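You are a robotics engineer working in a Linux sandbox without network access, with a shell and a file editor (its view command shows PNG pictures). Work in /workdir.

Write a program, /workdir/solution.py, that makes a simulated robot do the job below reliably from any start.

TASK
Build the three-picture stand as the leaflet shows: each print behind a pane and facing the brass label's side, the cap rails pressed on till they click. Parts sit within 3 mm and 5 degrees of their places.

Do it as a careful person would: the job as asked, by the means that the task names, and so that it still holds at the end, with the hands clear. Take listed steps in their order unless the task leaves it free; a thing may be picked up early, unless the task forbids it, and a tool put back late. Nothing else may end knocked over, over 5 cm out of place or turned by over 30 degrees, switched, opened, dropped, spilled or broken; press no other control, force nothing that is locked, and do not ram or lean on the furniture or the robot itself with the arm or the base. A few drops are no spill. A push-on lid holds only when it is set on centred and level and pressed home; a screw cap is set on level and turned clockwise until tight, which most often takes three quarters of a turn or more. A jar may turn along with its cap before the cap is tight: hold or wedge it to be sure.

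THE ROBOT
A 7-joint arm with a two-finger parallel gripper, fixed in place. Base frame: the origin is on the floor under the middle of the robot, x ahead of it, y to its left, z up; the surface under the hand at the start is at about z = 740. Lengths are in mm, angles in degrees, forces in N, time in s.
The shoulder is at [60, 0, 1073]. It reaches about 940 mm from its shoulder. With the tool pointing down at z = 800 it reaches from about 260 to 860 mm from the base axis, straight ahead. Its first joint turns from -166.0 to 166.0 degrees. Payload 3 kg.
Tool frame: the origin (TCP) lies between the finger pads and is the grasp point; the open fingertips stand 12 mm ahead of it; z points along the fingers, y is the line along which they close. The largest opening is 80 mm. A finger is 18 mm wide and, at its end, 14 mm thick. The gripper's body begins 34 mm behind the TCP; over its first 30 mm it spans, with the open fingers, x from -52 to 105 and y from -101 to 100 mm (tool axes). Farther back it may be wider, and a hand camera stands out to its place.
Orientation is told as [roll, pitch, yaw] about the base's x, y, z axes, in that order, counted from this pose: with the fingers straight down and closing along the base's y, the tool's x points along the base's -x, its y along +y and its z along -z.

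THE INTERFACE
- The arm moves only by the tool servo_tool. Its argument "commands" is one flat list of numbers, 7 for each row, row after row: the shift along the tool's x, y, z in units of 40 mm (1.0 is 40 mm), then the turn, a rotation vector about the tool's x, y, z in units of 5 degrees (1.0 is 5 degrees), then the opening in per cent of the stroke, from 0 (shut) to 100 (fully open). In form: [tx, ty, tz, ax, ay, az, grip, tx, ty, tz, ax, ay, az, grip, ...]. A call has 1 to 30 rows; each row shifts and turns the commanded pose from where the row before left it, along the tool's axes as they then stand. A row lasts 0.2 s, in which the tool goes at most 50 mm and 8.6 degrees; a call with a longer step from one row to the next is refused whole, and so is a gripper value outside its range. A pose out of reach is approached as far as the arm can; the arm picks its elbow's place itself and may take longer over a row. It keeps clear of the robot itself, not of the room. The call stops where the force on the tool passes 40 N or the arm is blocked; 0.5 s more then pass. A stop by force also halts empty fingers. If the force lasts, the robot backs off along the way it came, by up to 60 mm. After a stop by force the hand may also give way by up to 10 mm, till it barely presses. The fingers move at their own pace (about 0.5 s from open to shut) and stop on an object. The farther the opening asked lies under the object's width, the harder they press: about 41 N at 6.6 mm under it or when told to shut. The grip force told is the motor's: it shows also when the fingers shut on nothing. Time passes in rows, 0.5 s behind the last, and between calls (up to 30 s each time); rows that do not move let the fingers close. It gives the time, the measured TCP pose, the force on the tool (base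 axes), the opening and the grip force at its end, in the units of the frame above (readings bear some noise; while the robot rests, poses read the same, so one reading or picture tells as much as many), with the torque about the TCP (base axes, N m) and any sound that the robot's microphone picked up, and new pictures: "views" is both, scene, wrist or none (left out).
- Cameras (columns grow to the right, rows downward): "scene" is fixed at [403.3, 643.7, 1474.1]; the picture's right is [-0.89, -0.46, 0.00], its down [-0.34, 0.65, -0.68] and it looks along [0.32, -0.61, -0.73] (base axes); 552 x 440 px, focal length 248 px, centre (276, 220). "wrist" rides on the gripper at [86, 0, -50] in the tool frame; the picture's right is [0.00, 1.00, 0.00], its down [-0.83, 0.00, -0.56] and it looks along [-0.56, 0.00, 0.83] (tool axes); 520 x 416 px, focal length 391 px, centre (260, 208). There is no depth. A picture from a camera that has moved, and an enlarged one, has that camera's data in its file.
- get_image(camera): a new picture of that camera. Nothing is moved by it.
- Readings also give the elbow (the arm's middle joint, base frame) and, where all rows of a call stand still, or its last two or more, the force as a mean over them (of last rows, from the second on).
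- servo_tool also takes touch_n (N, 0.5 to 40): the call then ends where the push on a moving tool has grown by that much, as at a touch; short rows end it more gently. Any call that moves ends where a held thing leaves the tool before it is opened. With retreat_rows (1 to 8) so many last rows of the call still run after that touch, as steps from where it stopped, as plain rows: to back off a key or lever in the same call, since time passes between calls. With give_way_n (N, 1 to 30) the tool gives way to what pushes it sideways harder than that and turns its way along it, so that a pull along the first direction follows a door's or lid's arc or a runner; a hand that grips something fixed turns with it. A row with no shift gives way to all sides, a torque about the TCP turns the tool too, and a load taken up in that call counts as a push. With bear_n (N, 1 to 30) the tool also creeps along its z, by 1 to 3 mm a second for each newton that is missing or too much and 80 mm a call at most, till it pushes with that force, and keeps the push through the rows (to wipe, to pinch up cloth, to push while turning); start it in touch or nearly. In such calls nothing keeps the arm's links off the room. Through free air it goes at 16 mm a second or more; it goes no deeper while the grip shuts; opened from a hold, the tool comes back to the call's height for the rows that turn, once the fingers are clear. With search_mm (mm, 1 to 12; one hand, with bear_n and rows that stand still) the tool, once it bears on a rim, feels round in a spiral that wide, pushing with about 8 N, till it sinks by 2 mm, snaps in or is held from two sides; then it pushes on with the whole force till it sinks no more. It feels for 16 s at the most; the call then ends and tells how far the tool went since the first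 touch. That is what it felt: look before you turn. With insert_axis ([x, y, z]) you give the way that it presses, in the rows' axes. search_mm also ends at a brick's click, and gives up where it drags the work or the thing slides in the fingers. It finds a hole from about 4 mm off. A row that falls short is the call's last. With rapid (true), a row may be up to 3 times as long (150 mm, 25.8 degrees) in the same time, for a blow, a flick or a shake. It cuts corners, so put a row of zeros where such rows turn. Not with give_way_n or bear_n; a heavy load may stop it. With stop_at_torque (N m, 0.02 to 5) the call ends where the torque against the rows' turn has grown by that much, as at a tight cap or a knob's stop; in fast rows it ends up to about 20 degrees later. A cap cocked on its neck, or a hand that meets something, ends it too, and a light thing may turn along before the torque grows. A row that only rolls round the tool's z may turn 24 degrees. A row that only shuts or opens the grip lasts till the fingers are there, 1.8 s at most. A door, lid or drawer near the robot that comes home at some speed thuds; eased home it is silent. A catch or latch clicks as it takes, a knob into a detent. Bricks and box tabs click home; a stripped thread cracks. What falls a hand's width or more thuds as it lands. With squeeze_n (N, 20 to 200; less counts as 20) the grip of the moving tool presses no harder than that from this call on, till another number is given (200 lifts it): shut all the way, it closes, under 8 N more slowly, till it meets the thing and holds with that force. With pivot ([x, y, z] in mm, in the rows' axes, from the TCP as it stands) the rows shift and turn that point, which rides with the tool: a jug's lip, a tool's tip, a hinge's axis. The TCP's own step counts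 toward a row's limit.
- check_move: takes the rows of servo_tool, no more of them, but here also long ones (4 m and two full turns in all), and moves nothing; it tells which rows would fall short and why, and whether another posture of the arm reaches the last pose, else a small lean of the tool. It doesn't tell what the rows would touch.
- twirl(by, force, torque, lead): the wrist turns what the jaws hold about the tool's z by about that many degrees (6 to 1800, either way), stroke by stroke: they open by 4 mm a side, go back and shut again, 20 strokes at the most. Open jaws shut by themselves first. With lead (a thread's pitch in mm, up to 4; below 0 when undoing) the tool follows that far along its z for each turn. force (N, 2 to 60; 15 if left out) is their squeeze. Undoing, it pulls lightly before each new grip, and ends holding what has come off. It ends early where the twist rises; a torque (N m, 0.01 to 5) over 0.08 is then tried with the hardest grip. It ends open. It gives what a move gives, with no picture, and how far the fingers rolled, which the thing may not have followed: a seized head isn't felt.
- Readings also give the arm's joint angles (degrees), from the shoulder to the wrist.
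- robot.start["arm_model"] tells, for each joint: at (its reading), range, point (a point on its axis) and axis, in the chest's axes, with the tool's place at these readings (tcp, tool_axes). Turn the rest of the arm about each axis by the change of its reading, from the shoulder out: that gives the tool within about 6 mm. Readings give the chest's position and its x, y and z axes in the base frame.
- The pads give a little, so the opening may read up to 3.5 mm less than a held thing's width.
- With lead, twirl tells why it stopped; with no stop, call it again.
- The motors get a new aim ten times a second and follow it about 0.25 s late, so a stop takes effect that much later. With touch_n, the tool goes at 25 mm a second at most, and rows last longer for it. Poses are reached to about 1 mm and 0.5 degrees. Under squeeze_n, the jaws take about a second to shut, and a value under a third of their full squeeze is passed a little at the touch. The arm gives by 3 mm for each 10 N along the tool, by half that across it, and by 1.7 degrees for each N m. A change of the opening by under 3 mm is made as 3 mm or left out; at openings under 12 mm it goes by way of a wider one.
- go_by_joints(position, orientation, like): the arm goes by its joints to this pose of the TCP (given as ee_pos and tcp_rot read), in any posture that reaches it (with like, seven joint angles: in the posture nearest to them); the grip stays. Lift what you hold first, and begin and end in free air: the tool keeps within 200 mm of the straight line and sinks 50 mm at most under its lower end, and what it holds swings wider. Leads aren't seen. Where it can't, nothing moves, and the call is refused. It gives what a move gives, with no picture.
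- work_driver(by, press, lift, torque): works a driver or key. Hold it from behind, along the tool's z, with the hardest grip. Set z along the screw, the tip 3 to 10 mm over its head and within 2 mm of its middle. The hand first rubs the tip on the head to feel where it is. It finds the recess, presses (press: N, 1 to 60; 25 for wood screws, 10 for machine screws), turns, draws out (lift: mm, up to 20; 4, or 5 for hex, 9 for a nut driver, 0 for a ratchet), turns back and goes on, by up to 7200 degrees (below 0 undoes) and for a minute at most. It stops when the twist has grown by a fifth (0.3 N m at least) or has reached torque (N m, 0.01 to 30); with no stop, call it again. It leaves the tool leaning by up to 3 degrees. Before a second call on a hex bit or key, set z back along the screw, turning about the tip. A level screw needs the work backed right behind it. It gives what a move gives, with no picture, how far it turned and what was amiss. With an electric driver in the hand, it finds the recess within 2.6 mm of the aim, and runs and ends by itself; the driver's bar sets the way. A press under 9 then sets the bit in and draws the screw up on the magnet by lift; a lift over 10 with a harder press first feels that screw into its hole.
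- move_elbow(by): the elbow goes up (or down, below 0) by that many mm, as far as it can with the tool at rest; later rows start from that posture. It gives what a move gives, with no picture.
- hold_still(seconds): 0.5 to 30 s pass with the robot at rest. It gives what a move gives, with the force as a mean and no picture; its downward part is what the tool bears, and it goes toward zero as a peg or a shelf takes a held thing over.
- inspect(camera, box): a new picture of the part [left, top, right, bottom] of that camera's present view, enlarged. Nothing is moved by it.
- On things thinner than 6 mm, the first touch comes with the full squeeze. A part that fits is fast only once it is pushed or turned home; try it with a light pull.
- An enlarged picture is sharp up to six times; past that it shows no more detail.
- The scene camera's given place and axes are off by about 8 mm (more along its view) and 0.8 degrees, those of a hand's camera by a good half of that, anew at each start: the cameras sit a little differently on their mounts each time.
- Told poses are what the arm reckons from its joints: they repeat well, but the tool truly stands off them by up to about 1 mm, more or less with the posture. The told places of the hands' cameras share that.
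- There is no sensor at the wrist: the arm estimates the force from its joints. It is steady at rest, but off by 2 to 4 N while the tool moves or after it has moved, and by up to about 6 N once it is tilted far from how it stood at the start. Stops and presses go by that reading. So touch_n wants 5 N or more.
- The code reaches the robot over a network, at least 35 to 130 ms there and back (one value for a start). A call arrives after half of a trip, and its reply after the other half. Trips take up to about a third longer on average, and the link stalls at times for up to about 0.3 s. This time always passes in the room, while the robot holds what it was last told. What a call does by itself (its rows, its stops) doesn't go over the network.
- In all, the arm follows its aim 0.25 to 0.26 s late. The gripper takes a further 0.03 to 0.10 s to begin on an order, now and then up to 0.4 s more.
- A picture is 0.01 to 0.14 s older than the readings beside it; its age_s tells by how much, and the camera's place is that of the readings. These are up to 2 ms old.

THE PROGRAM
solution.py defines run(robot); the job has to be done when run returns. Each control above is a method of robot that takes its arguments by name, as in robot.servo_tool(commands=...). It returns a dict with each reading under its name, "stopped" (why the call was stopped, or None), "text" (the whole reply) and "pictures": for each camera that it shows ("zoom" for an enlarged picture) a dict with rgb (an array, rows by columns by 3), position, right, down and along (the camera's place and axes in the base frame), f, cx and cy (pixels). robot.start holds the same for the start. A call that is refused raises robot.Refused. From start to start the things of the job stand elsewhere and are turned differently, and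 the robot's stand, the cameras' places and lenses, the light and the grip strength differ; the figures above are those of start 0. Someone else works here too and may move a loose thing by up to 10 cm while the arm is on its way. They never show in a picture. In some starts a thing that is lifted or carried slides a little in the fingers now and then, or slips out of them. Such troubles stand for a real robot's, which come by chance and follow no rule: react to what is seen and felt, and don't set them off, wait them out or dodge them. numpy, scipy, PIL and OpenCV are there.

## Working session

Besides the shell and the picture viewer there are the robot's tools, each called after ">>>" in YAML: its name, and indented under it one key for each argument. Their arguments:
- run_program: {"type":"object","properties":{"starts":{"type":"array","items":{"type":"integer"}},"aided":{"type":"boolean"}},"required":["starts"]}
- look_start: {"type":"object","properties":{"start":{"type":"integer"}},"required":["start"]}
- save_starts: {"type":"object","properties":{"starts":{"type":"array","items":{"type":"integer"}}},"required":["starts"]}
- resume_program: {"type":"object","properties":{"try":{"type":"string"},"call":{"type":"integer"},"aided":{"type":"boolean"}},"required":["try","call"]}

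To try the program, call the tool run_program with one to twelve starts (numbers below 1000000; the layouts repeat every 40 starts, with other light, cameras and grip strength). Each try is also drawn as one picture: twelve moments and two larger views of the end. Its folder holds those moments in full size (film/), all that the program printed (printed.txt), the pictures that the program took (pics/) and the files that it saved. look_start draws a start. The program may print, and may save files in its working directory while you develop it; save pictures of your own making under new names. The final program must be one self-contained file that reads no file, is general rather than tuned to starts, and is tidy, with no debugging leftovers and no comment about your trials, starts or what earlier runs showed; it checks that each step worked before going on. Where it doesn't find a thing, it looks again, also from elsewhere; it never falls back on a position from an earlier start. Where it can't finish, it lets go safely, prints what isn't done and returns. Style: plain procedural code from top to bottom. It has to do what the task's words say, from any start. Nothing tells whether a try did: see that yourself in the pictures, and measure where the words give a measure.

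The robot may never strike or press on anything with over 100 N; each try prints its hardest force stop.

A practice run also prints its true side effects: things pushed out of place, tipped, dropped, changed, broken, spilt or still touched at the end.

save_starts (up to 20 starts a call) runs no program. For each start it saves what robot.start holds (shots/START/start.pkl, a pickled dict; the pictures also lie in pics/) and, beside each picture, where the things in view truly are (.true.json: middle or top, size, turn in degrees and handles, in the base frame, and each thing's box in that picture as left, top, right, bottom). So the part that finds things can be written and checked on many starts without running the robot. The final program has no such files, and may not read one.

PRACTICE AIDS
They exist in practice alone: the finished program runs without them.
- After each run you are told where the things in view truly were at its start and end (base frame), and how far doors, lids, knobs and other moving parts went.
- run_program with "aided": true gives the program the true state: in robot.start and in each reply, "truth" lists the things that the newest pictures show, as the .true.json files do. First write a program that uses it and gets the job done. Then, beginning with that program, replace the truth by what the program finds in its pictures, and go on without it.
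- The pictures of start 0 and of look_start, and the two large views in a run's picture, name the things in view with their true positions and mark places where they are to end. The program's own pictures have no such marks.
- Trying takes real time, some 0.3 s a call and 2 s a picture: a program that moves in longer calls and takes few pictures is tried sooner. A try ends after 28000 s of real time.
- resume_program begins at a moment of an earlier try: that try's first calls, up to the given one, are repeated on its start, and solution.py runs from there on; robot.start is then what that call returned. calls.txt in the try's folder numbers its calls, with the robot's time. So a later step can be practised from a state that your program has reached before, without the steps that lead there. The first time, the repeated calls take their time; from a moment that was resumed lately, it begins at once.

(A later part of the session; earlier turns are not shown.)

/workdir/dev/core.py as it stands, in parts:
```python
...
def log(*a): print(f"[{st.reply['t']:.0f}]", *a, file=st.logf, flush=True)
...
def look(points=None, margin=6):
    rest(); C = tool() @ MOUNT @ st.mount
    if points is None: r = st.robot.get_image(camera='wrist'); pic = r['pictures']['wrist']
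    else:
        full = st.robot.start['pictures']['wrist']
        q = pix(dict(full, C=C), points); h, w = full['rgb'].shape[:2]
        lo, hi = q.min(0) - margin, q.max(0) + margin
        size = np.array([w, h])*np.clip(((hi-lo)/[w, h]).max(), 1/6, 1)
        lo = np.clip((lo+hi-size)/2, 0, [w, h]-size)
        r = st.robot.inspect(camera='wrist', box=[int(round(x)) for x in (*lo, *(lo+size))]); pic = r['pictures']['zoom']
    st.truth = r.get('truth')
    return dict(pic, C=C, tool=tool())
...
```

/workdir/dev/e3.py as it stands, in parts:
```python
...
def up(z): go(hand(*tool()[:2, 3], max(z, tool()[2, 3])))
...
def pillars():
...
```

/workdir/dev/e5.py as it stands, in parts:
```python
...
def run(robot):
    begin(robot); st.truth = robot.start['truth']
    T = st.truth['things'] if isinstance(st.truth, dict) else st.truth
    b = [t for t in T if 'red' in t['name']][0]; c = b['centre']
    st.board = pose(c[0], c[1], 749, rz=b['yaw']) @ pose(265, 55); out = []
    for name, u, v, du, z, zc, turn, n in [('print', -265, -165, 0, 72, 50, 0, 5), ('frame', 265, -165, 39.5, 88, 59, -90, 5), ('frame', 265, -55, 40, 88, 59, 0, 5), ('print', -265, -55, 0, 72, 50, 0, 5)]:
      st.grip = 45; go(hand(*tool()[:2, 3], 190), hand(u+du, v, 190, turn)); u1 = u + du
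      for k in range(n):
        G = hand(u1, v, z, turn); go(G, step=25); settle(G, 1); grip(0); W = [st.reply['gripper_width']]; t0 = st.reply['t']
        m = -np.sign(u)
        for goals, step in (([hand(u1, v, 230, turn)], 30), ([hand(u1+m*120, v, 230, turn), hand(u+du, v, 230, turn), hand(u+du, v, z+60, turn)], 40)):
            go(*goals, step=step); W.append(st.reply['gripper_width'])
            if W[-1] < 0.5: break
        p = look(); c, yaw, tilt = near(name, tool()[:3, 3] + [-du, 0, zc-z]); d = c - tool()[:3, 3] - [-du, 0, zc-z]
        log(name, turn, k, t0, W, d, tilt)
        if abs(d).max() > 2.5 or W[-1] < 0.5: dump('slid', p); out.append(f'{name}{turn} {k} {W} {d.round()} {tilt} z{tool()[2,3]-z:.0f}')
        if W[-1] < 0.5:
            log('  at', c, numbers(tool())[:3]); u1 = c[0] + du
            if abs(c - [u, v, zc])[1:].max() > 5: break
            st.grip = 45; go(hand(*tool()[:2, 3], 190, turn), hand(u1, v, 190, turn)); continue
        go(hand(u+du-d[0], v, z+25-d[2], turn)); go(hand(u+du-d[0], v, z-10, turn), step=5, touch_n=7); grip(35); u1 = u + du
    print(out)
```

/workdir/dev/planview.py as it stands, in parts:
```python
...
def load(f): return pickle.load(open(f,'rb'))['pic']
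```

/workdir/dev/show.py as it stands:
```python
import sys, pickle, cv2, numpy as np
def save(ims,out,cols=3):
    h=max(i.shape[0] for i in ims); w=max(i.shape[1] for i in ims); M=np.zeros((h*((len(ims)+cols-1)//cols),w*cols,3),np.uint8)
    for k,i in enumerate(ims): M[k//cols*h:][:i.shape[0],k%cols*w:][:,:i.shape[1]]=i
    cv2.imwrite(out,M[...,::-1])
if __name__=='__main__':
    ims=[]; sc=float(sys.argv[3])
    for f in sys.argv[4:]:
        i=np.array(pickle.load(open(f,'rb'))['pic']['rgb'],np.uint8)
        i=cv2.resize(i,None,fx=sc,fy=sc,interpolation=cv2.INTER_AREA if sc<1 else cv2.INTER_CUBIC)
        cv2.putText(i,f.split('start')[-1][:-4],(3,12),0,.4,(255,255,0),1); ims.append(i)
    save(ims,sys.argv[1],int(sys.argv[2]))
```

View /tmp/a.png

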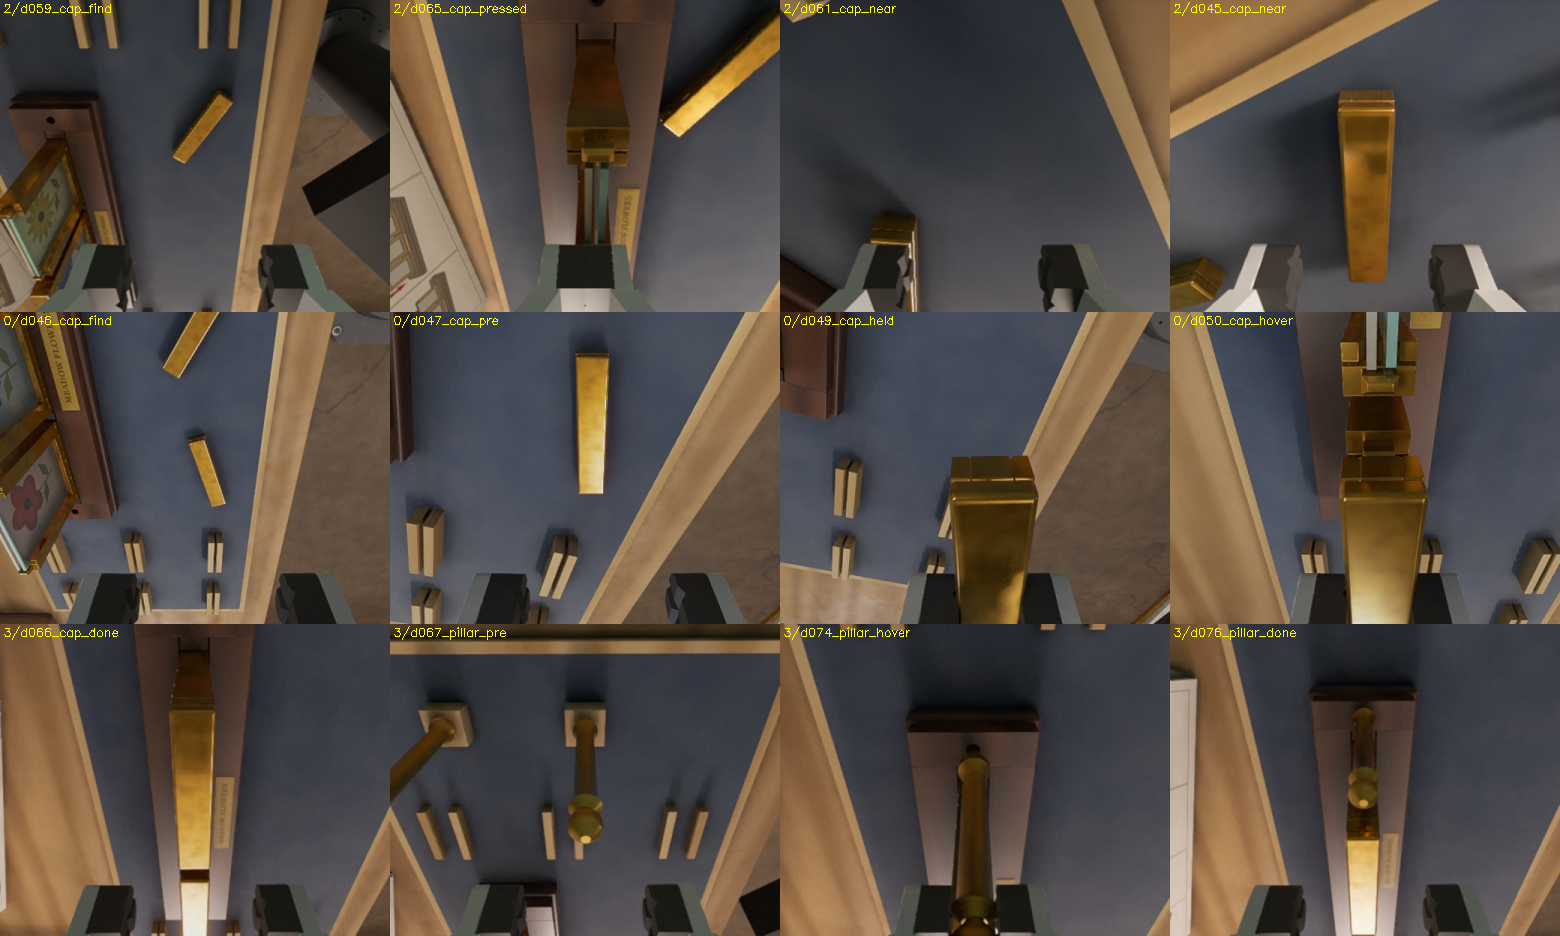

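```bash
mkdir -p /workdir/src && cd /workdir && cat > src/a_base.py <<'E'
"""Build the three-picture stand: frames, prints, panes, cap rails, pillars.

Places are given in the board's frame, whose origin is on the felt under the middle of the
plinth: u runs along the plinth, v away from the label's side, z up. Poses are 4 x 4 matrices.
"""
from types import SimpleNamespace

import cv2
import numpy as np
from scipy import ndimage
from scipy.optimize import least_squares
from scipy.spatial.transform import Rotation

inv = np.linalg.inv
state = SimpleNamespace()

# The job board and its parts, in mm.
FELT_Z = 749
SLOTS = (-102, 0, 102)
PRINT_COLOURS = ('red', 'blue', 'yellow')       # slot by slot, as the leaflet shows them
HOLES = (-170, 170)
ROWS = (-165, -55, 55)                          # v of the holders, nearest first
FRAME_U, PRINT_U, PANE_U, PILLAR_U = 265, -265, -375, 375
PILLAR_ROWS = (-75, 25)
PLINTH_TOP, SOCKET_FLOOR = 30, 16
GROOVE_V, GROOVE_FLOOR = 2.2, 33
POST_TOP, TENON_TOP, CAP_TOP = 126, 134, 141
LABEL_EDGES = np.array([[[-43, -35.3, 31], [43, -35.3, 31]], [[-43, -18.7, 31], [43, -18.7, 31]],
                        [[-45.3, -34, 31], [-45.3, -20, 31]], [[45.3, -34, 31], [45.3, -20, 31]]])
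# Shapes as boxes (middle, size), from the middle of the part's underside.
SHEET = [((0, 0, 50), (74, 2, 100))]
FRAME = [((-39.5, 0, 55), (13, 18, 110)), ((39.5, 0, 55), (13, 18, 110))]
CAP = [((0, 0, 7.5), (92, 18, 15))]

# The robot.
FINGERTIP = 12
TRAVEL_Z = 175
LONGEST_STRETCH = 708


class Unfinished(Exception):
    """A step can't be done."""


# ---------------------------------------------------------------- poses

def pose(x=0.0, y=0.0, z=0.0, rx=0.0, ry=0.0, rz=0.0):
    T = np.eye(4)
    T[:3, :3] = Rotation.from_euler('xyz', [rx, ry, rz], degrees=True).as_matrix()
    T[:3, 3] = x, y, z
    return T


def at(T, points):
    return np.asarray(points, float) @ T[:3, :3].T + T[:3, 3]


def yaw_of(T):
    return np.degrees(np.arctan2(T[1, 0], T[0, 0]))


def turn_between(A, B):
    return Rotation.from_matrix(A[:3, :3].T @ B[:3, :3]).as_rotvec(degrees=True)


def hand(u, v, z, turn=0.0, lean=0.0):
    """Tool pointing down. Unturned, it closes along v with its camera toward +u; lean tips it to look ahead."""
    return pose(u, v, z, 0, lean, turn) @ pose(rx=180)


def viewing(u, v, z, distance, turn=0.0, lean=0.0):
    """Tool pose that puts a point in the middle of the wrist picture."""
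    return hand(u, v, z, turn, lean) @ pose(0.56 * distance - 86, 0, 50 - 0.83 * distance)


def tool():
    return inv(state.board) @ pose(*state.reply['ee_pos'], *state.reply['tcp_rot']) @ pose(ry=180)


def stretch(T):
    """Distance from the shoulder to the wrist that a tool pose needs."""
    shoulder = at(inv(state.board @ T), [60, 0, 1073])
    return np.hypot(shoulder[2] + 207, np.hypot(shoulder[0], shoulder[1]) - 88)


# ---------------------------------------------------------------- moving

def send(rows, **options):
    for i in range(0, len(rows), 30):
        commands = [float(x) for row in rows[i:i + 30] for x in (*row, state.grip)]
        state.reply = state.robot.servo_tool(commands=commands, views='none', **options)
        state.clicked |= any(sound in state.reply['text'] for sound in ('snap', 'click'))
        if state.reply['stopped']:
            return False
    return True


def rest():
    send([np.zeros(6)] * 2)


def go(*goals, step=40.0, **options):
    """Move through the poses in straight lines; tell whether the last one was reached."""
    way = [inv(state.board) @ state.aim, *goals]
    rows = []
    for A, B in zip(way, way[1:]):
        shift, turn = at(inv(A), B[:3, 3]), turn_between(A, B)
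        n = int(max(1, np.ceil(np.linalg.norm(shift) / step), np.ceil(np.linalg.norm(turn) / 8)))
        rows += [np.r_[Rotation.from_rotvec(-turn * i / n, degrees=True).apply(shift) / 40, turn / 5] / n
                 for i in range(n)]
    arrived = send(rows, **options)
    aim = way[-1]
    if not arrived and 'as much as was asked' in state.reply['stopped']:
        line = way[-1][:3, 3] - way[-2][:3, 3]
        aim = pose(*line * ((tool() - aim)[:3, 3] @ line) / (line @ line)) @ aim
    elif not arrived:
        aim = tool()
    state.aim = state.board @ aim
    return arrived


def settle(goal):
    """Take out what is left of the servo's error."""
    for _ in range(4):
        miss = (tool() - goal)[:3, 3]
        if abs(turn_between(tool(), goal)).max() > 0.45:
            state.aim = state.board @ tool()
        elif abs(miss[:2]).max() > 0.55 or abs(miss[2]) > 1.2:
            state.aim = state.board @ pose(*0.7 * miss) @ goal
        else:
            break
        go(goal)


def feel_down(goal, force=7):
    """Go down to a pose or to a touch; give the height that is left above it."""
    go(goal, step=4, touch_n=force)
    return tool()[2, 3] - goal[2, 3]


def travel(goal, height=TRAVEL_Z):
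    """Rise to a height that clears everything, cross over and come down to the pose."""
    here = inv(state.board) @ state.aim
    way = [pose(z=max(0, height - T[2, 3])) @ T for T in (here, goal)]
    if stretch(way[0]) > LONGEST_STRETCH - 10 and here[2, 3] < height - 40:
        inward = inv(state.board)[:2, 3] - here[:2, 3]
        way[:1] = pose(z=40) @ here, pose(*25 * inward / np.linalg.norm(inward)) @ way[0]
    return go(*way, goal)


def grip(opening):
    state.grip = opening / 0.8
    rest()
    return state.reply['gripper_width']


def holding():
    return state.grip == 0 and state.reply['gripper_width'] > 0.6


# ---------------------------------------------------------------- pictures

def look(around=None):
    """A wrist picture with the camera's pose; enlarged to the points `around` if they are given."""
    rest()
    camera = tool() @ state.mount
    if around is None:
        return dict(state.robot.get_image(camera='wrist')['pictures']['wrist'], pose=camera)
    whole = dict(state.robot.start['pictures']['wrist'], pose=camera)
    full = np.array(whole['rgb'].shape[1::-1])
    seen = pixels(whole, around).reshape(-1, 2)
    low, high = seen.min(0) - 25, seen.max(0) + 25
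    size = full * np.clip(((high - low) / full).max(), 1 / 6, 1)
    low = np.clip((low + high - size) / 2, 0, full - size)
    box = [int(round(x)) for x in (*low, *(low + size))]
    return dict(state.robot.inspect(camera='wrist', box=box)['pictures']['zoom'], pose=camera)


def pixels(pic, points):
    p = at(inv(pic['pose']), points)
    return p[..., :2] / np.maximum(p[..., 2:], 1e-3) * pic['f'] + [pic['cx'] - 0.5, pic['cy'] - 0.5]


def rays(pic, spots):
    q = (np.asarray(spots, float) - [pic['cx'] - 0.5, pic['cy'] - 0.5]) / pic['f']
    return np.concatenate([q, np.ones_like(q[..., :1])], -1) @ pic['pose'][:3, :3].T


def logs(pic):
    return np.log(np.asarray(pic['rgb'], np.float32) + 8)


def sample(image, spots):
    spots = np.asarray(spots, np.float32)
    return cv2.remap(image, spots[..., 0], spots[..., 1], cv2.INTER_LINEAR,
                     borderMode=cv2.BORDER_CONSTANT, borderValue=[np.nan] * 4)


def plan(pic, image, T, xs, ys):
    """The image as it lies on the x-y plane of the pose T."""
    x, y = np.meshgrid(xs, ys)
    return sample(image, pixels(pic, at(T, np.stack([x, y, 0 * x], -1))))


def peak(scores):
    return np.unravel_index(np.argmax(scores), scores.shape)


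def edges_seen(pic, T, boxes, outline=False):
    """The edges of the boxes at pose T that the camera sees, or only those on their outline."""
    eye = at(inv(T), pic['pose'][:3, 3])
    edges = []
    for middle, size in boxes:
        half = np.diag(size) / 2
        for i, j, k in ((0, 1, 2), (1, 2, 0), (2, 0, 1)):
            for a, b in ((-1, -1), (-1, 1), (1, -1), (1, 1)):
                faces = int(a * (eye - middle)[i] > half[i, i]) + int(b * (eye - middle)[j] > half[j, j])
                if size[k] > 5 and (faces == 1 or faces == 2 and not outline):
                    edges.append([middle + a * half[i] + b * half[j] + c * half[k] for c in (-0.9, 0.9)])
    return np.array(edges)


def match_edges(pic, T, edges, reach, above=-1.0):
    """Shift and turn a part by up to reach = (x, y, yaw) till its edges lie on edges of the picture.

    Gives its pose and how well the edges show, from 0 to 1. Points under the height `above` are hidden.
    """
    along = np.linspace(0, 1, 14)[:, None, None]
    points = (edges[:, 0] + along * (edges[:, 1] - edges[:, 0])).reshape(-1, 3)
    run = np.tile(np.diff(pixels(pic, at(T, edges)), axis=1)[:, 0], (len(along), 1))
    shown = at(T, points)[:, 2] > above
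    points, run = points[shown], run[shown] / np.linalg.norm(run[shown], axis=1, keepdims=True)
    per_mm = pic['f'] / np.linalg.norm(T[:3, 3] - pic['pose'][:3, 3])
    image, reach = logs(pic), np.array(reach, float)
    for step in (1.5, 0.5, 0.15):
        blur = max(1.0, 0.6 * step * per_mm)
        gx, gy = (ndimage.gaussian_filter(image, (blur, blur, 0), order=o) * 2.5 * blur
                  for o in ((0, 1, 0), (1, 0, 0)))
        xs, ys, yaws = (step * np.arange(-n, n + 1) for n in np.round(reach / step))
        shifts = np.array([(x, y, 0) for x in xs for y in ys])
        best = []
        for yaw in yaws:
            spots = pixels(pic, at(T, at(pose(rz=yaw), points) + shifts[:, None]))
            x, y = sample(gx, spots), sample(gy, spots)
            across = np.linalg.norm(x * run[:, 1:] - y * run[:, :1], axis=2)
            contrast = np.nan_to_num(across - np.linalg.norm(x * run[:, :1] + y * run[:, 1:], axis=2))
            scores = (contrast / (abs(contrast) + 0.3)).mean(1)
            best.append((scores.max(), yaw, *shifts[scores.argmax()]))
        score, yaw, x, y, _ = max(best)
        T, reach = T @ pose(x, y, rz=yaw), np.minimum(reach, 1.2 * step)
    return T, score

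E
cat > src/b_find.py <<'E'

# ---------------------------------------------------------------- the board and the plinth

def find_board():
    """Rough pose of the board in the base frame, from its blue felt in the scene picture."""
    pic = state.robot.get_image(camera='scene')['pictures']['scene']
    pic['pose'] = pose(*pic['position'])
    pic['pose'][:3, :3] = Rotation.from_matrix(np.array([pic['right'], pic['down'], pic['along']]).T).as_matrix()
    colour = logs(pic)
    blue = np.clip(colour[..., 2] - colour[..., 0], -0.4, 0.15)
    grid = np.arange(-1300, 1300, 5.0)

    def best_at(yaw):
        view = np.nan_to_num(plan(pic, blue, pose(z=FELT_Z, rz=yaw), grid, grid), nan=-0.15)
        long, short = cv2.blur(view, (165, 5)), cv2.blur(view, (5, 59))
        sides = [np.roll(long, 28 * k, 0) - np.roll(long, 34 * k, 0) for k in (-1, 1)]
        sides += [np.roll(short, 81 * k, 1) - np.roll(short, 87 * k, 1) for k in (-1, 1)]
        scores = (np.mean(sides, 0) + np.min(sides, 0)) / 2 + 0.3 * np.minimum(cv2.blur(view, (165, 59)), 0)
        i, j = peak(scores)
        return scores[i, j], yaw, grid[j], grid[i]

    rough = max(best_at(yaw) for yaw in range(0, 180, 3))[1]
    _, yaw, x, y = max(best_at(yaw) for yaw in rough + np.arange(-2, 2.1, 0.5))
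    return pose(rz=yaw) @ pose(x, y, FELT_Z, rz=0 if y > 0 else 180) @ pose(y=55)


def brassy(pic):
    colour = logs(pic)
    return colour[..., 1] - 0.7 * colour[..., 2]


def find_label(pic, reach):
    """The plinth's pose by its brass label, and how much the label stands out."""
    image = brassy(pic)
    us, vs = np.arange(-52.0 - reach, 53 + reach), np.arange(-15.0 - reach, 16 + reach)
    best = []
    for yaw in range(-4, 5):
        view = plan(pic, image, pose(0, -27, 31, rz=yaw), us, vs)
        view = np.nan_to_num(view, nan=np.median(image))
        label, both = (cv2.boxFilter(view, -1, size, normalize=False) for size in ((89, 15), (101, 27)))
        scores = (label / (89 * 15) - (both - label) / (101 * 27 - 89 * 15))[15:-15, 52:-52]
        i, j = peak(scores)
        best.append((scores[i, j], yaw, us[52 + j], vs[15 + i]))
    score, yaw, u, v = max(best)
    return pose(0, -27, rz=yaw) @ pose(u, v + 27), score


def trace_edge(image, a, b, bright, reach):
    """Two pixels on the straight edge near the line a-b whose bright side faces the pixel `bright`."""
    normal = np.array([a[1] - b[1], b[0] - a[0]]) / np.linalg.norm(b - a)
    normal *= np.sign((bright - a) @ normal)
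    along = np.linspace(0, 1, int(np.clip(np.linalg.norm(b - a), 6, 60)))
    across = np.arange(-reach - 3, reach + 3.01, 0.25)
    strip = sample(image, a + along[:, None, None] * (b - a) + across[:, None] * normal)
    inside = np.isfinite(strip).all(1)
    if inside.sum() < 5:
        return None
    along = along[inside]
    rise = 4 * ndimage.gaussian_filter1d(strip[inside], 3.0, axis=1, order=1, mode='nearest')
    w = np.linspace(-0.5, 0.5, len(along))
    rows, columns = np.arange(len(along))[:, None], np.arange(12, len(across) - 12)
    tilts = np.arange(-reach, reach + 0.01, 0.5)

    def slanted(middles, tilt):
        return np.clip(np.rint(middles + 4 * tilt * w[:, None]).astype(int), 0, len(across) - 1)

    scores = np.array([rise[rows, slanted(columns, tilt)].mean(0) for tilt in tilts])
    i, j = peak(scores)
    if scores[i, j] < 0.05:
        return None
    near = slanted(columns[j] + np.arange(-6, 7), tilts[i])
    crest = np.maximum(rise[rows, near] - 0.5 * rise[rows, near].max(1, keepdims=True), 0) + 1e-9
    offsets = (crest * across[near]).sum(1) / crest.sum(1)
    weights = strength = np.minimum(crest.max(1), np.median(crest.max(1)))
    for _ in range(4):
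        line = np.polyfit(w, offsets, 1, w=weights)
        weights = strength / (1 + ((offsets - np.polyval(line, w)) / 0.4) ** 2)
    ends = np.array([[-0.35], [0.35]])
    return a + np.interp(ends, w, along) * (b - a) + np.polyval(line, ends) * normal


def find_hole(pic, T):
    """The pixel in the middle of the pillar hole near the pose T."""
    grid = np.arange(-12, 12.01, 0.25)
    view = plan(pic, logs(pic).mean(2), T, grid, grid)
    if not np.isfinite(view).all():
        return None
    radius = np.hypot(*np.meshgrid(grid[20:-20], grid[20:-20]))
    rim, bore = (radius > 5) & (radius < 6.5), (radius > 2.5) & (radius < 4)
    scores = cv2.filter2D(view, -1, np.float32(rim / rim.sum() - bore / bore.sum()))[28:-28, 28:-28]
    if scores.max() < 0.4:
        return None
    i, j = ndimage.center_of_mass(np.maximum(scores - 0.9 * scores.max(), 0))
    return pixels(pic, at(T, [j / 4 - 5, i / 4 - 5, 0]))


def plinth_marks(pic, T, reach):
    """The label's edges and the pillar holes, each with the pixels where the picture shows it."""
    image, middle = brassy(pic), pixels(pic, at(T, [0, -27, 31]))
    edges = [(edge, trace_edge(image, *pixels(pic, at(T, edge)), middle, reach)) for edge in LABEL_EDGES]
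    holes = [([u, 0, PLINTH_TOP], find_hole(pic, T @ pose(u, 0, PLINTH_TOP))) for u in HOLES]
    return [[(mark, seen) for mark, seen in marks if seen is not None] for marks in (edges, holes)]


def mark_misses(pic, T, marks):
    """By how many mm the marks of a plinth at the pose T miss their pixels."""
    eye, misses = pic['pose'][:3, 3], [np.zeros(0)]
    for edge, seen in marks[0]:
        a, b = at(T, edge) - eye
        normal = np.cross(a, b) / np.linalg.norm(np.cross(a, b))
        misses.append(rays(pic, seen) @ normal * ((a + b) / 2 @ pic['pose'][:3, 2]))
    for hole, seen in marks[1]:
        ray, offset = rays(pic, seen), at(T, hole) - eye
        misses.append((ray * offset[2] / ray[2] - offset)[:2])
    return np.concatenate(misses)


def measure_plinth():
    """Find the plinth; views from several sides give both its pose and the wrist camera's true mount."""
    for u, distance in ((0, 380), (0, 300), (-80, 400), (80, 400)):
        travel(viewing(u, 0, 31, distance, -90))
        T, score = find_label(look(), 60)
        if score < 0.15:
            state.board = find_board()
            continue
        state.board = state.board @ T
        pics = []
        for view in ((0, 0, 31, 380, -90), (0, -15, 31, 230, -150), (0, -15, 31, 230, -90, -15),
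                     (0, -15, 31, 230, 35), (90, -10, 31, 230), (0, -15, 31, 300), (-90, -10, 31, 230),
                     (0, -15, 31, 230, 0, -25)):
            travel(viewing(*view), 150)
            pics.append(look())
        marks = [plinth_marks(pic, find_label(pic, 25)[0], 4) for pic in pics]

        def fitted(x):
            return [dict(pic, pose=pic['pose'] @ pose(*x[:6])) for pic in pics], pose(*x[6:9], rz=x[9])

        def misses(x):
            moved, plinth = fitted(x)
            return np.concatenate([x[:3] / 30, x[3:6] / 3] + [mark_misses(p, plinth, m) for p, m in zip(moved, marks)])

        fit = least_squares(misses, np.zeros(10), loss='soft_l1', f_scale=0.3)
        moved, plinth = fitted(fit.x)
        marks = [plinth_marks(pic, plinth, 2.5) for pic in moved]
        fit = least_squares(misses, fit.x, loss='soft_l1', f_scale=0.3)
        if len(fit.fun) > 50 and np.percentile(abs(fit.fun), 80) < 0.6:
            state.mount = state.mount @ pose(*fit.x[:6])
            state.board = state.board @ fitted(fit.x)[1]
            return
    raise Unfinished('the plinth was not found')


# ---------------------------------------------------------------- finding the parts

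def off_felt(pic):
    """From 0 where the picture shows the board's felt to 1 where it shows something else."""
    colour = ndimage.gaussian_filter(logs(pic), (0.7, 0.7, 0))
    tones = np.dstack([colour[..., 2] - colour[..., 0], colour[..., 1]])
    board = plan(pic, tones, np.eye(4), np.arange(-420, 420, 3.0), np.arange(-210, 100, 3.0)).reshape(-1, 2)
    board = board[np.isfinite(board[:, 0])]
    blue, light = np.median(board[board[:, 0] >= np.median(board[:, 0])], 0)
    return np.clip(np.maximum((blue - tones[..., 0] - 0.3) / 0.2, (tones[..., 1] - light - 0.9) / 0.3), 0, 1)


def spot_caps(pic):
    """Rough poses of the cap rails that lie on the felt in the picture, the plainest first."""
    image, grid = np.float32(off_felt(pic)), np.arange(-440, 440, 2.0)
    x, y = np.meshgrid(grid, grid)
    found = []
    for yaw in range(0, 180, 5):
        T = pose(z=10, rz=yaw)
        view = plan(pic, image, T, grid, grid)
        solid, bare = np.nan_to_num(view, nan=0), 1 - np.nan_to_num(view, nan=1)
        thirds = [np.roll(cv2.blur(solid, (15, 7)), 14 * k, 1) for k in (-1, 0, 1)]
        sides = [np.roll(cv2.blur(bare, (43, 3)), 11 * k, 0) for k in (-1, 1)]
        ends = [np.roll(cv2.blur(bare, (3, 7)), 29 * k, 1) for k in (-1, 1)]
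        scores = np.min(thirds, 0) * (np.sum(sides, 0) + 0.5 * np.sum(ends, 0)) / 3
        u, v, _ = np.moveaxis(at(T, np.stack([x, y, 0 * x], -1)), -1, 0)
        scores *= (abs(u) < 400) & (v > -215) & (v < 105) & ((abs(u) > 190) | (abs(v) > 48))
        tops = (scores > 0.55) & (scores == ndimage.maximum_filter(scores, 15))
        found += [(score, yaw, *place) for score, *place in zip(scores[tops], u[tops], v[tops])]
    caps = []
    for _, yaw, u, v in sorted(found, reverse=True):
        if all(np.hypot(u - T[0, 3], v - T[1, 3]) > 30 for T in caps):
            caps.append(pose(u, v, rz=(yaw + 135) % 180 - 135))
    return caps

E
cat > dev/off.py <<'E'
import glob, sys, pickle
for f in sorted(glob.glob('/workdir/src/[a-b]_*.py')): exec(open(f).read())
exec(open('/workdir/dev/show.py').read().split("if __name__")[0])
np.set_printoptions(suppress=True, linewidth=200, precision=2)
def numbers(T): return np.r_[T[:3, 3], Rotation.from_matrix(T[:3, :3]).as_euler('xyz', degrees=True)]
def ld(f):
    g=sorted(glob.glob(f)); assert g, f
    d=pickle.load(open(g[0],'rb'))
    if 'C' in d['pic']: d['pic']['pose']=d['pic']['C']
    return d
def truths(d,name):
    T=d['truth']['things'] if isinstance(d['truth'],dict) else d['truth']
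    return [np.r_[at(inv(d['board']),t['centre']),(t['yaw']-yaw_of(d['board'])+135)%180-135,t.get('tilt',0)] for t in T or [] if name in t['name'] and 'centre' in t]
def draw(pic,items,scale=1):
    im=cv2.resize(np.array(pic['rgb'],np.uint8),None,fx=scale,fy=scale,interpolation=cv2.INTER_CUBIC)
    for T,E in items:
        for a,b in (pixels(pic,at(T,E))+.5)*scale-.5: cv2.line(im,tuple(int(x*16) for x in a),tuple(int(x*16) for x in b),(255,0,255),1,cv2.LINE_AA,4)
    return im
E
cat > /tmp/t.py <<'E'
exec(open('/workdir/dev/off.py').read())
import time
for r in ('014_start0','014_start2','014_start3'):
  for f in sorted(glob.glob(f'runs/{r}/*cap_find*')+glob.glob(f'runs/{r}/*cap_pre.*')+glob.glob(f'runs/{r}/*cap_near*')):
    d=ld(f); p=d['pic']; t0=time.time(); C=spot_caps(p); t1=time.time(); out=[]
    tr=[t for t in truths(d,'cap') if t[2]<30]
    for T in C:
        T,s=match_edges(p,T,edges_seen(p,T,CAP,True),(8,6,6)); n=numbers(T)
        t=min(tr,key=lambda t:np.hypot(*(t[:2]-n[:2]))); out.append(f'{n[:2].round()} e{(n[:2]-t[:2]).round(1)} {(n[5]-t[3]+90)%180-90:.1f} s{s:.2f}')
    print(f[9:-4],len(tr),out,f'{t1-t0:.1f} {time.time()-t1:.1f}')
E
python3 /tmp/t.py
```

```text
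start0/d046_cap_find 3 ['[-131. -153.] e[-0.4  0.6] -0.6 s0.63', '[-272. -165.] e[-141.6  -11.1] -15.6 s0.32', '[-259.  -50.] e[-128.2  104. ] -26.2 s0.26', '[-257.   57.] e[-126.3  210.6] -21.4 s0.22', '[-369.  -54.] e[-238.7  100.3] -21.3 s0.32', '[-384. -165.] e[-252.9  -11. ] -16.2 s0.32', '[-189.   11.] e[-58.7 165.4] 79.9 s0.32', '[-355.   59.] e[-223.8  213.4] -37.1 s0.30', '[-180.   78.] e[-48.9 231.6] -49.0 s0.23', '[-237.   59.] e[-105.7  213.2] -49.6 s0.33'] 0.6 0.6
start0/d047_cap_pre 3 ['[-131. -154.] e[0.3 0.2] -0.5 s0.58', '[-258.  -52.] e[-126.9  102.3] -16.0 s0.25', '[-258. -168.] e[-126.8  -13.5] -17.8 s0.31'] 0.6 0.2
start0/d048_cap_near 3 ['[-131. -155.] e[ 0.1 -0.6] -0.1 s0.54'] 0.6 0.1
start0/d054_cap_find 2 ['[  21. -142.] e[0.2 0.4] -0.2 s0.60', '[-259.  -54.] e[-279.9   88.8] 31.2 s0.43', '[-257. -164.] e[-278.3  -21. ] 33.1 s0.38'] 0.6 0.2
start0/d055_cap_pre 2 ['[  17. -141.] e[-3.9  2.1] -0.4 s0.59'] 0.6 0.1
start0/d056_cap_near 2 ['[  21. -143.] e[-0.1 -0.2] -0.3 s0.59'] 0.6 0.1
start0/d062_cap_find 1 ['[ 144. -150.] e[0.4 0.1] -0.2 s0.57', '[-81.  57.] e[-224.1  206.4] 78.6 s0.26', '[-109.   94.] e[-252.2  243.2] -51.2 s0.11'] 0.6 0.2
start0/d063_cap_pre 1 ['[ 143. -150.] e[-0.2 -0. ] -0.2 s0.57'] 0.6 0.1
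start0/d064_cap_near 1 ['[ 143. -150.] e[-0.1  0.1] -0.1 s0.59'] 0.7 0.1
start2/d043_cap_find 3 ['[-144. -155.] e[-1.  -0.5] 0.0 s0.63', '[-276.  -58.] e[-133.4   96.6] -62.0 s0.32', '[-256. -166.] e[-113.4  -10.9] -65.3 s0.41', '[-257.   58.] e[-114.2  213. ] -64.4 s0.24', '[-369. -167.] e[-226.2  -12. ] -64.8 s0.36', '[  -0. -145.] e[-0.5 -0.3] 0.0 s0.34', '[-369.  -54.] e[-226.2  101. ] -67.6 s0.27', '[-190.   11.] e[-47.  166.1] 34.4 s0.27', '[-172.   69.] e[-29.1 224. ] 83.7 s0.24', '[-231.   54.] e[-88.8 208.3] 80.0 s0.35'] 0.7 0.6
start2/d044_cap_pre 3 ['[-143. -154.] e[-0.2  0.4] 0.2 s0.56', '[  -1. -145.] e[-1.4 -0.1] 0.4 s0.31'] 0.6 0.1
start2/d045_cap_near 3 ['[-143. -155.] e[-0.3  0.1] 0.1 s0.54'] 0.6 0.1
start2/d051_cap_find 2 ['[  -0. -145.] e[-0.6 -0.3] 0.2 s0.67', '[-259.  -54.] e[-258.7   90.8] 2.9 s0.41', '[-258. -165.] e[-258.5  -20.5] 1.7 s0.41'] 0.6 0.2
start2/d052_cap_pre 2 ['[   0. -145.] e[-0.1 -0. ] 0.2 s0.58', '[-197.   17.] e[-197.6  162.5] -51.1 s0.16'] 0.6 0.1
start2/d053_cap_near 2 ['[  -0. -145.] e[-0.2 -0. ] -0.1 s0.52'] 0.6 0.1
start2/d059_cap_find 1 ['[ 149. -150.] e[-0.6  0. ] 0.2 s0.57', '[-73.  53.] e[-222.8  203.3] -25.6 s0.25', '[-108.   88.] e[-257.3  238.4] 39.2 s0.15', '[-138.  104.] e[-287.6  254.5] -1.1 s0.34'] 0.6 0.2
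start2/d060_cap_pre 1 ['[ 149. -150.] e[-0.7  0.1] -0.1 s0.59'] 0.6 0.1
start2/d061_cap_near 1 [] 0.6 0.0
start3/d043_cap_find 3 ['[-125. -145.] e[-0.8 -0.8] -0.1 s0.69', '[-257. -166.] e[-132.2  -21.6] -5.8 s0.44', '[-259.  -50.] e[-135.1   94.2] -14.3 s0.33', '[-257.   55.] e[-132.6  199.1] -9.5 s0.23', '[-369.  -50.] e[-245.   94.] -12.1 s0.31', '[-369. -166.] e[-244.4  -21.7] -4.4 s0.33', '[-185.    8.] e[-60.4 152.3] -83.5 s0.27', '[-233.   58.] e[-108.7  201.7] -36.8 s0.28'] 0.6 0.5
start3/d044_cap_pre 3 ['[-125. -145.] e[-0.7 -1.5] -0.3 s0.63', '[-258. -166.] e[-133.6  -22.2] -4.5 s0.38'] 0.6 0.1
start3/d045_cap_near 3 ['[-125. -146.] e[-0.2 -1.6] 0.0 s0.58'] 0.6 0.1
start3/d051_cap_find 2 ['[  13. -146.] e[-1.  -0.8] -0.8 s0.66', '[-259.  -50.] e[-273.5   95. ] 4.9 s0.39', '[-260. -165.] e[-274.7  -20.1] 0.7 s0.43', '[ 124. -145.] e[-0.9 -0.6] -0.3 s0.35', '[  64. -147.] e[50.1 -1.3] 3.4 s0.41'] 0.6 0.3
start3/d052_cap_pre 2 ['[  14. -146.] e[ 0.  -0.6] -0.6 s0.59'] 0.6 0.1
start3/d053_cap_near 2 ['[  14. -146.] e[ 0.3 -0.7] -0.4 s0.50'] 0.6 0.1
start3/d059_cap_find 1 ['[ 125. -145.] e[-0.4 -0.2] 0.0 s0.68', '[-73.  57.] e[-198.1  202.2] -55.6 s0.24', '[-113.   78.] e[-238.3  223. ] -7.0 s0.14', '[11. 73.] e[-113.9  218.1] -35.8 s0.20'] 0.6 0.2
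start3/d060_cap_pre 1 ['[ 125. -145.] e[-0.5 -0.6] -0.3 s0.63'] 0.6 0.1
start3/d061_cap_near 1 ['[ 125. -145.] e[-0.1 -0.6] -0.0 s0.56'] 0.6 0.1
```

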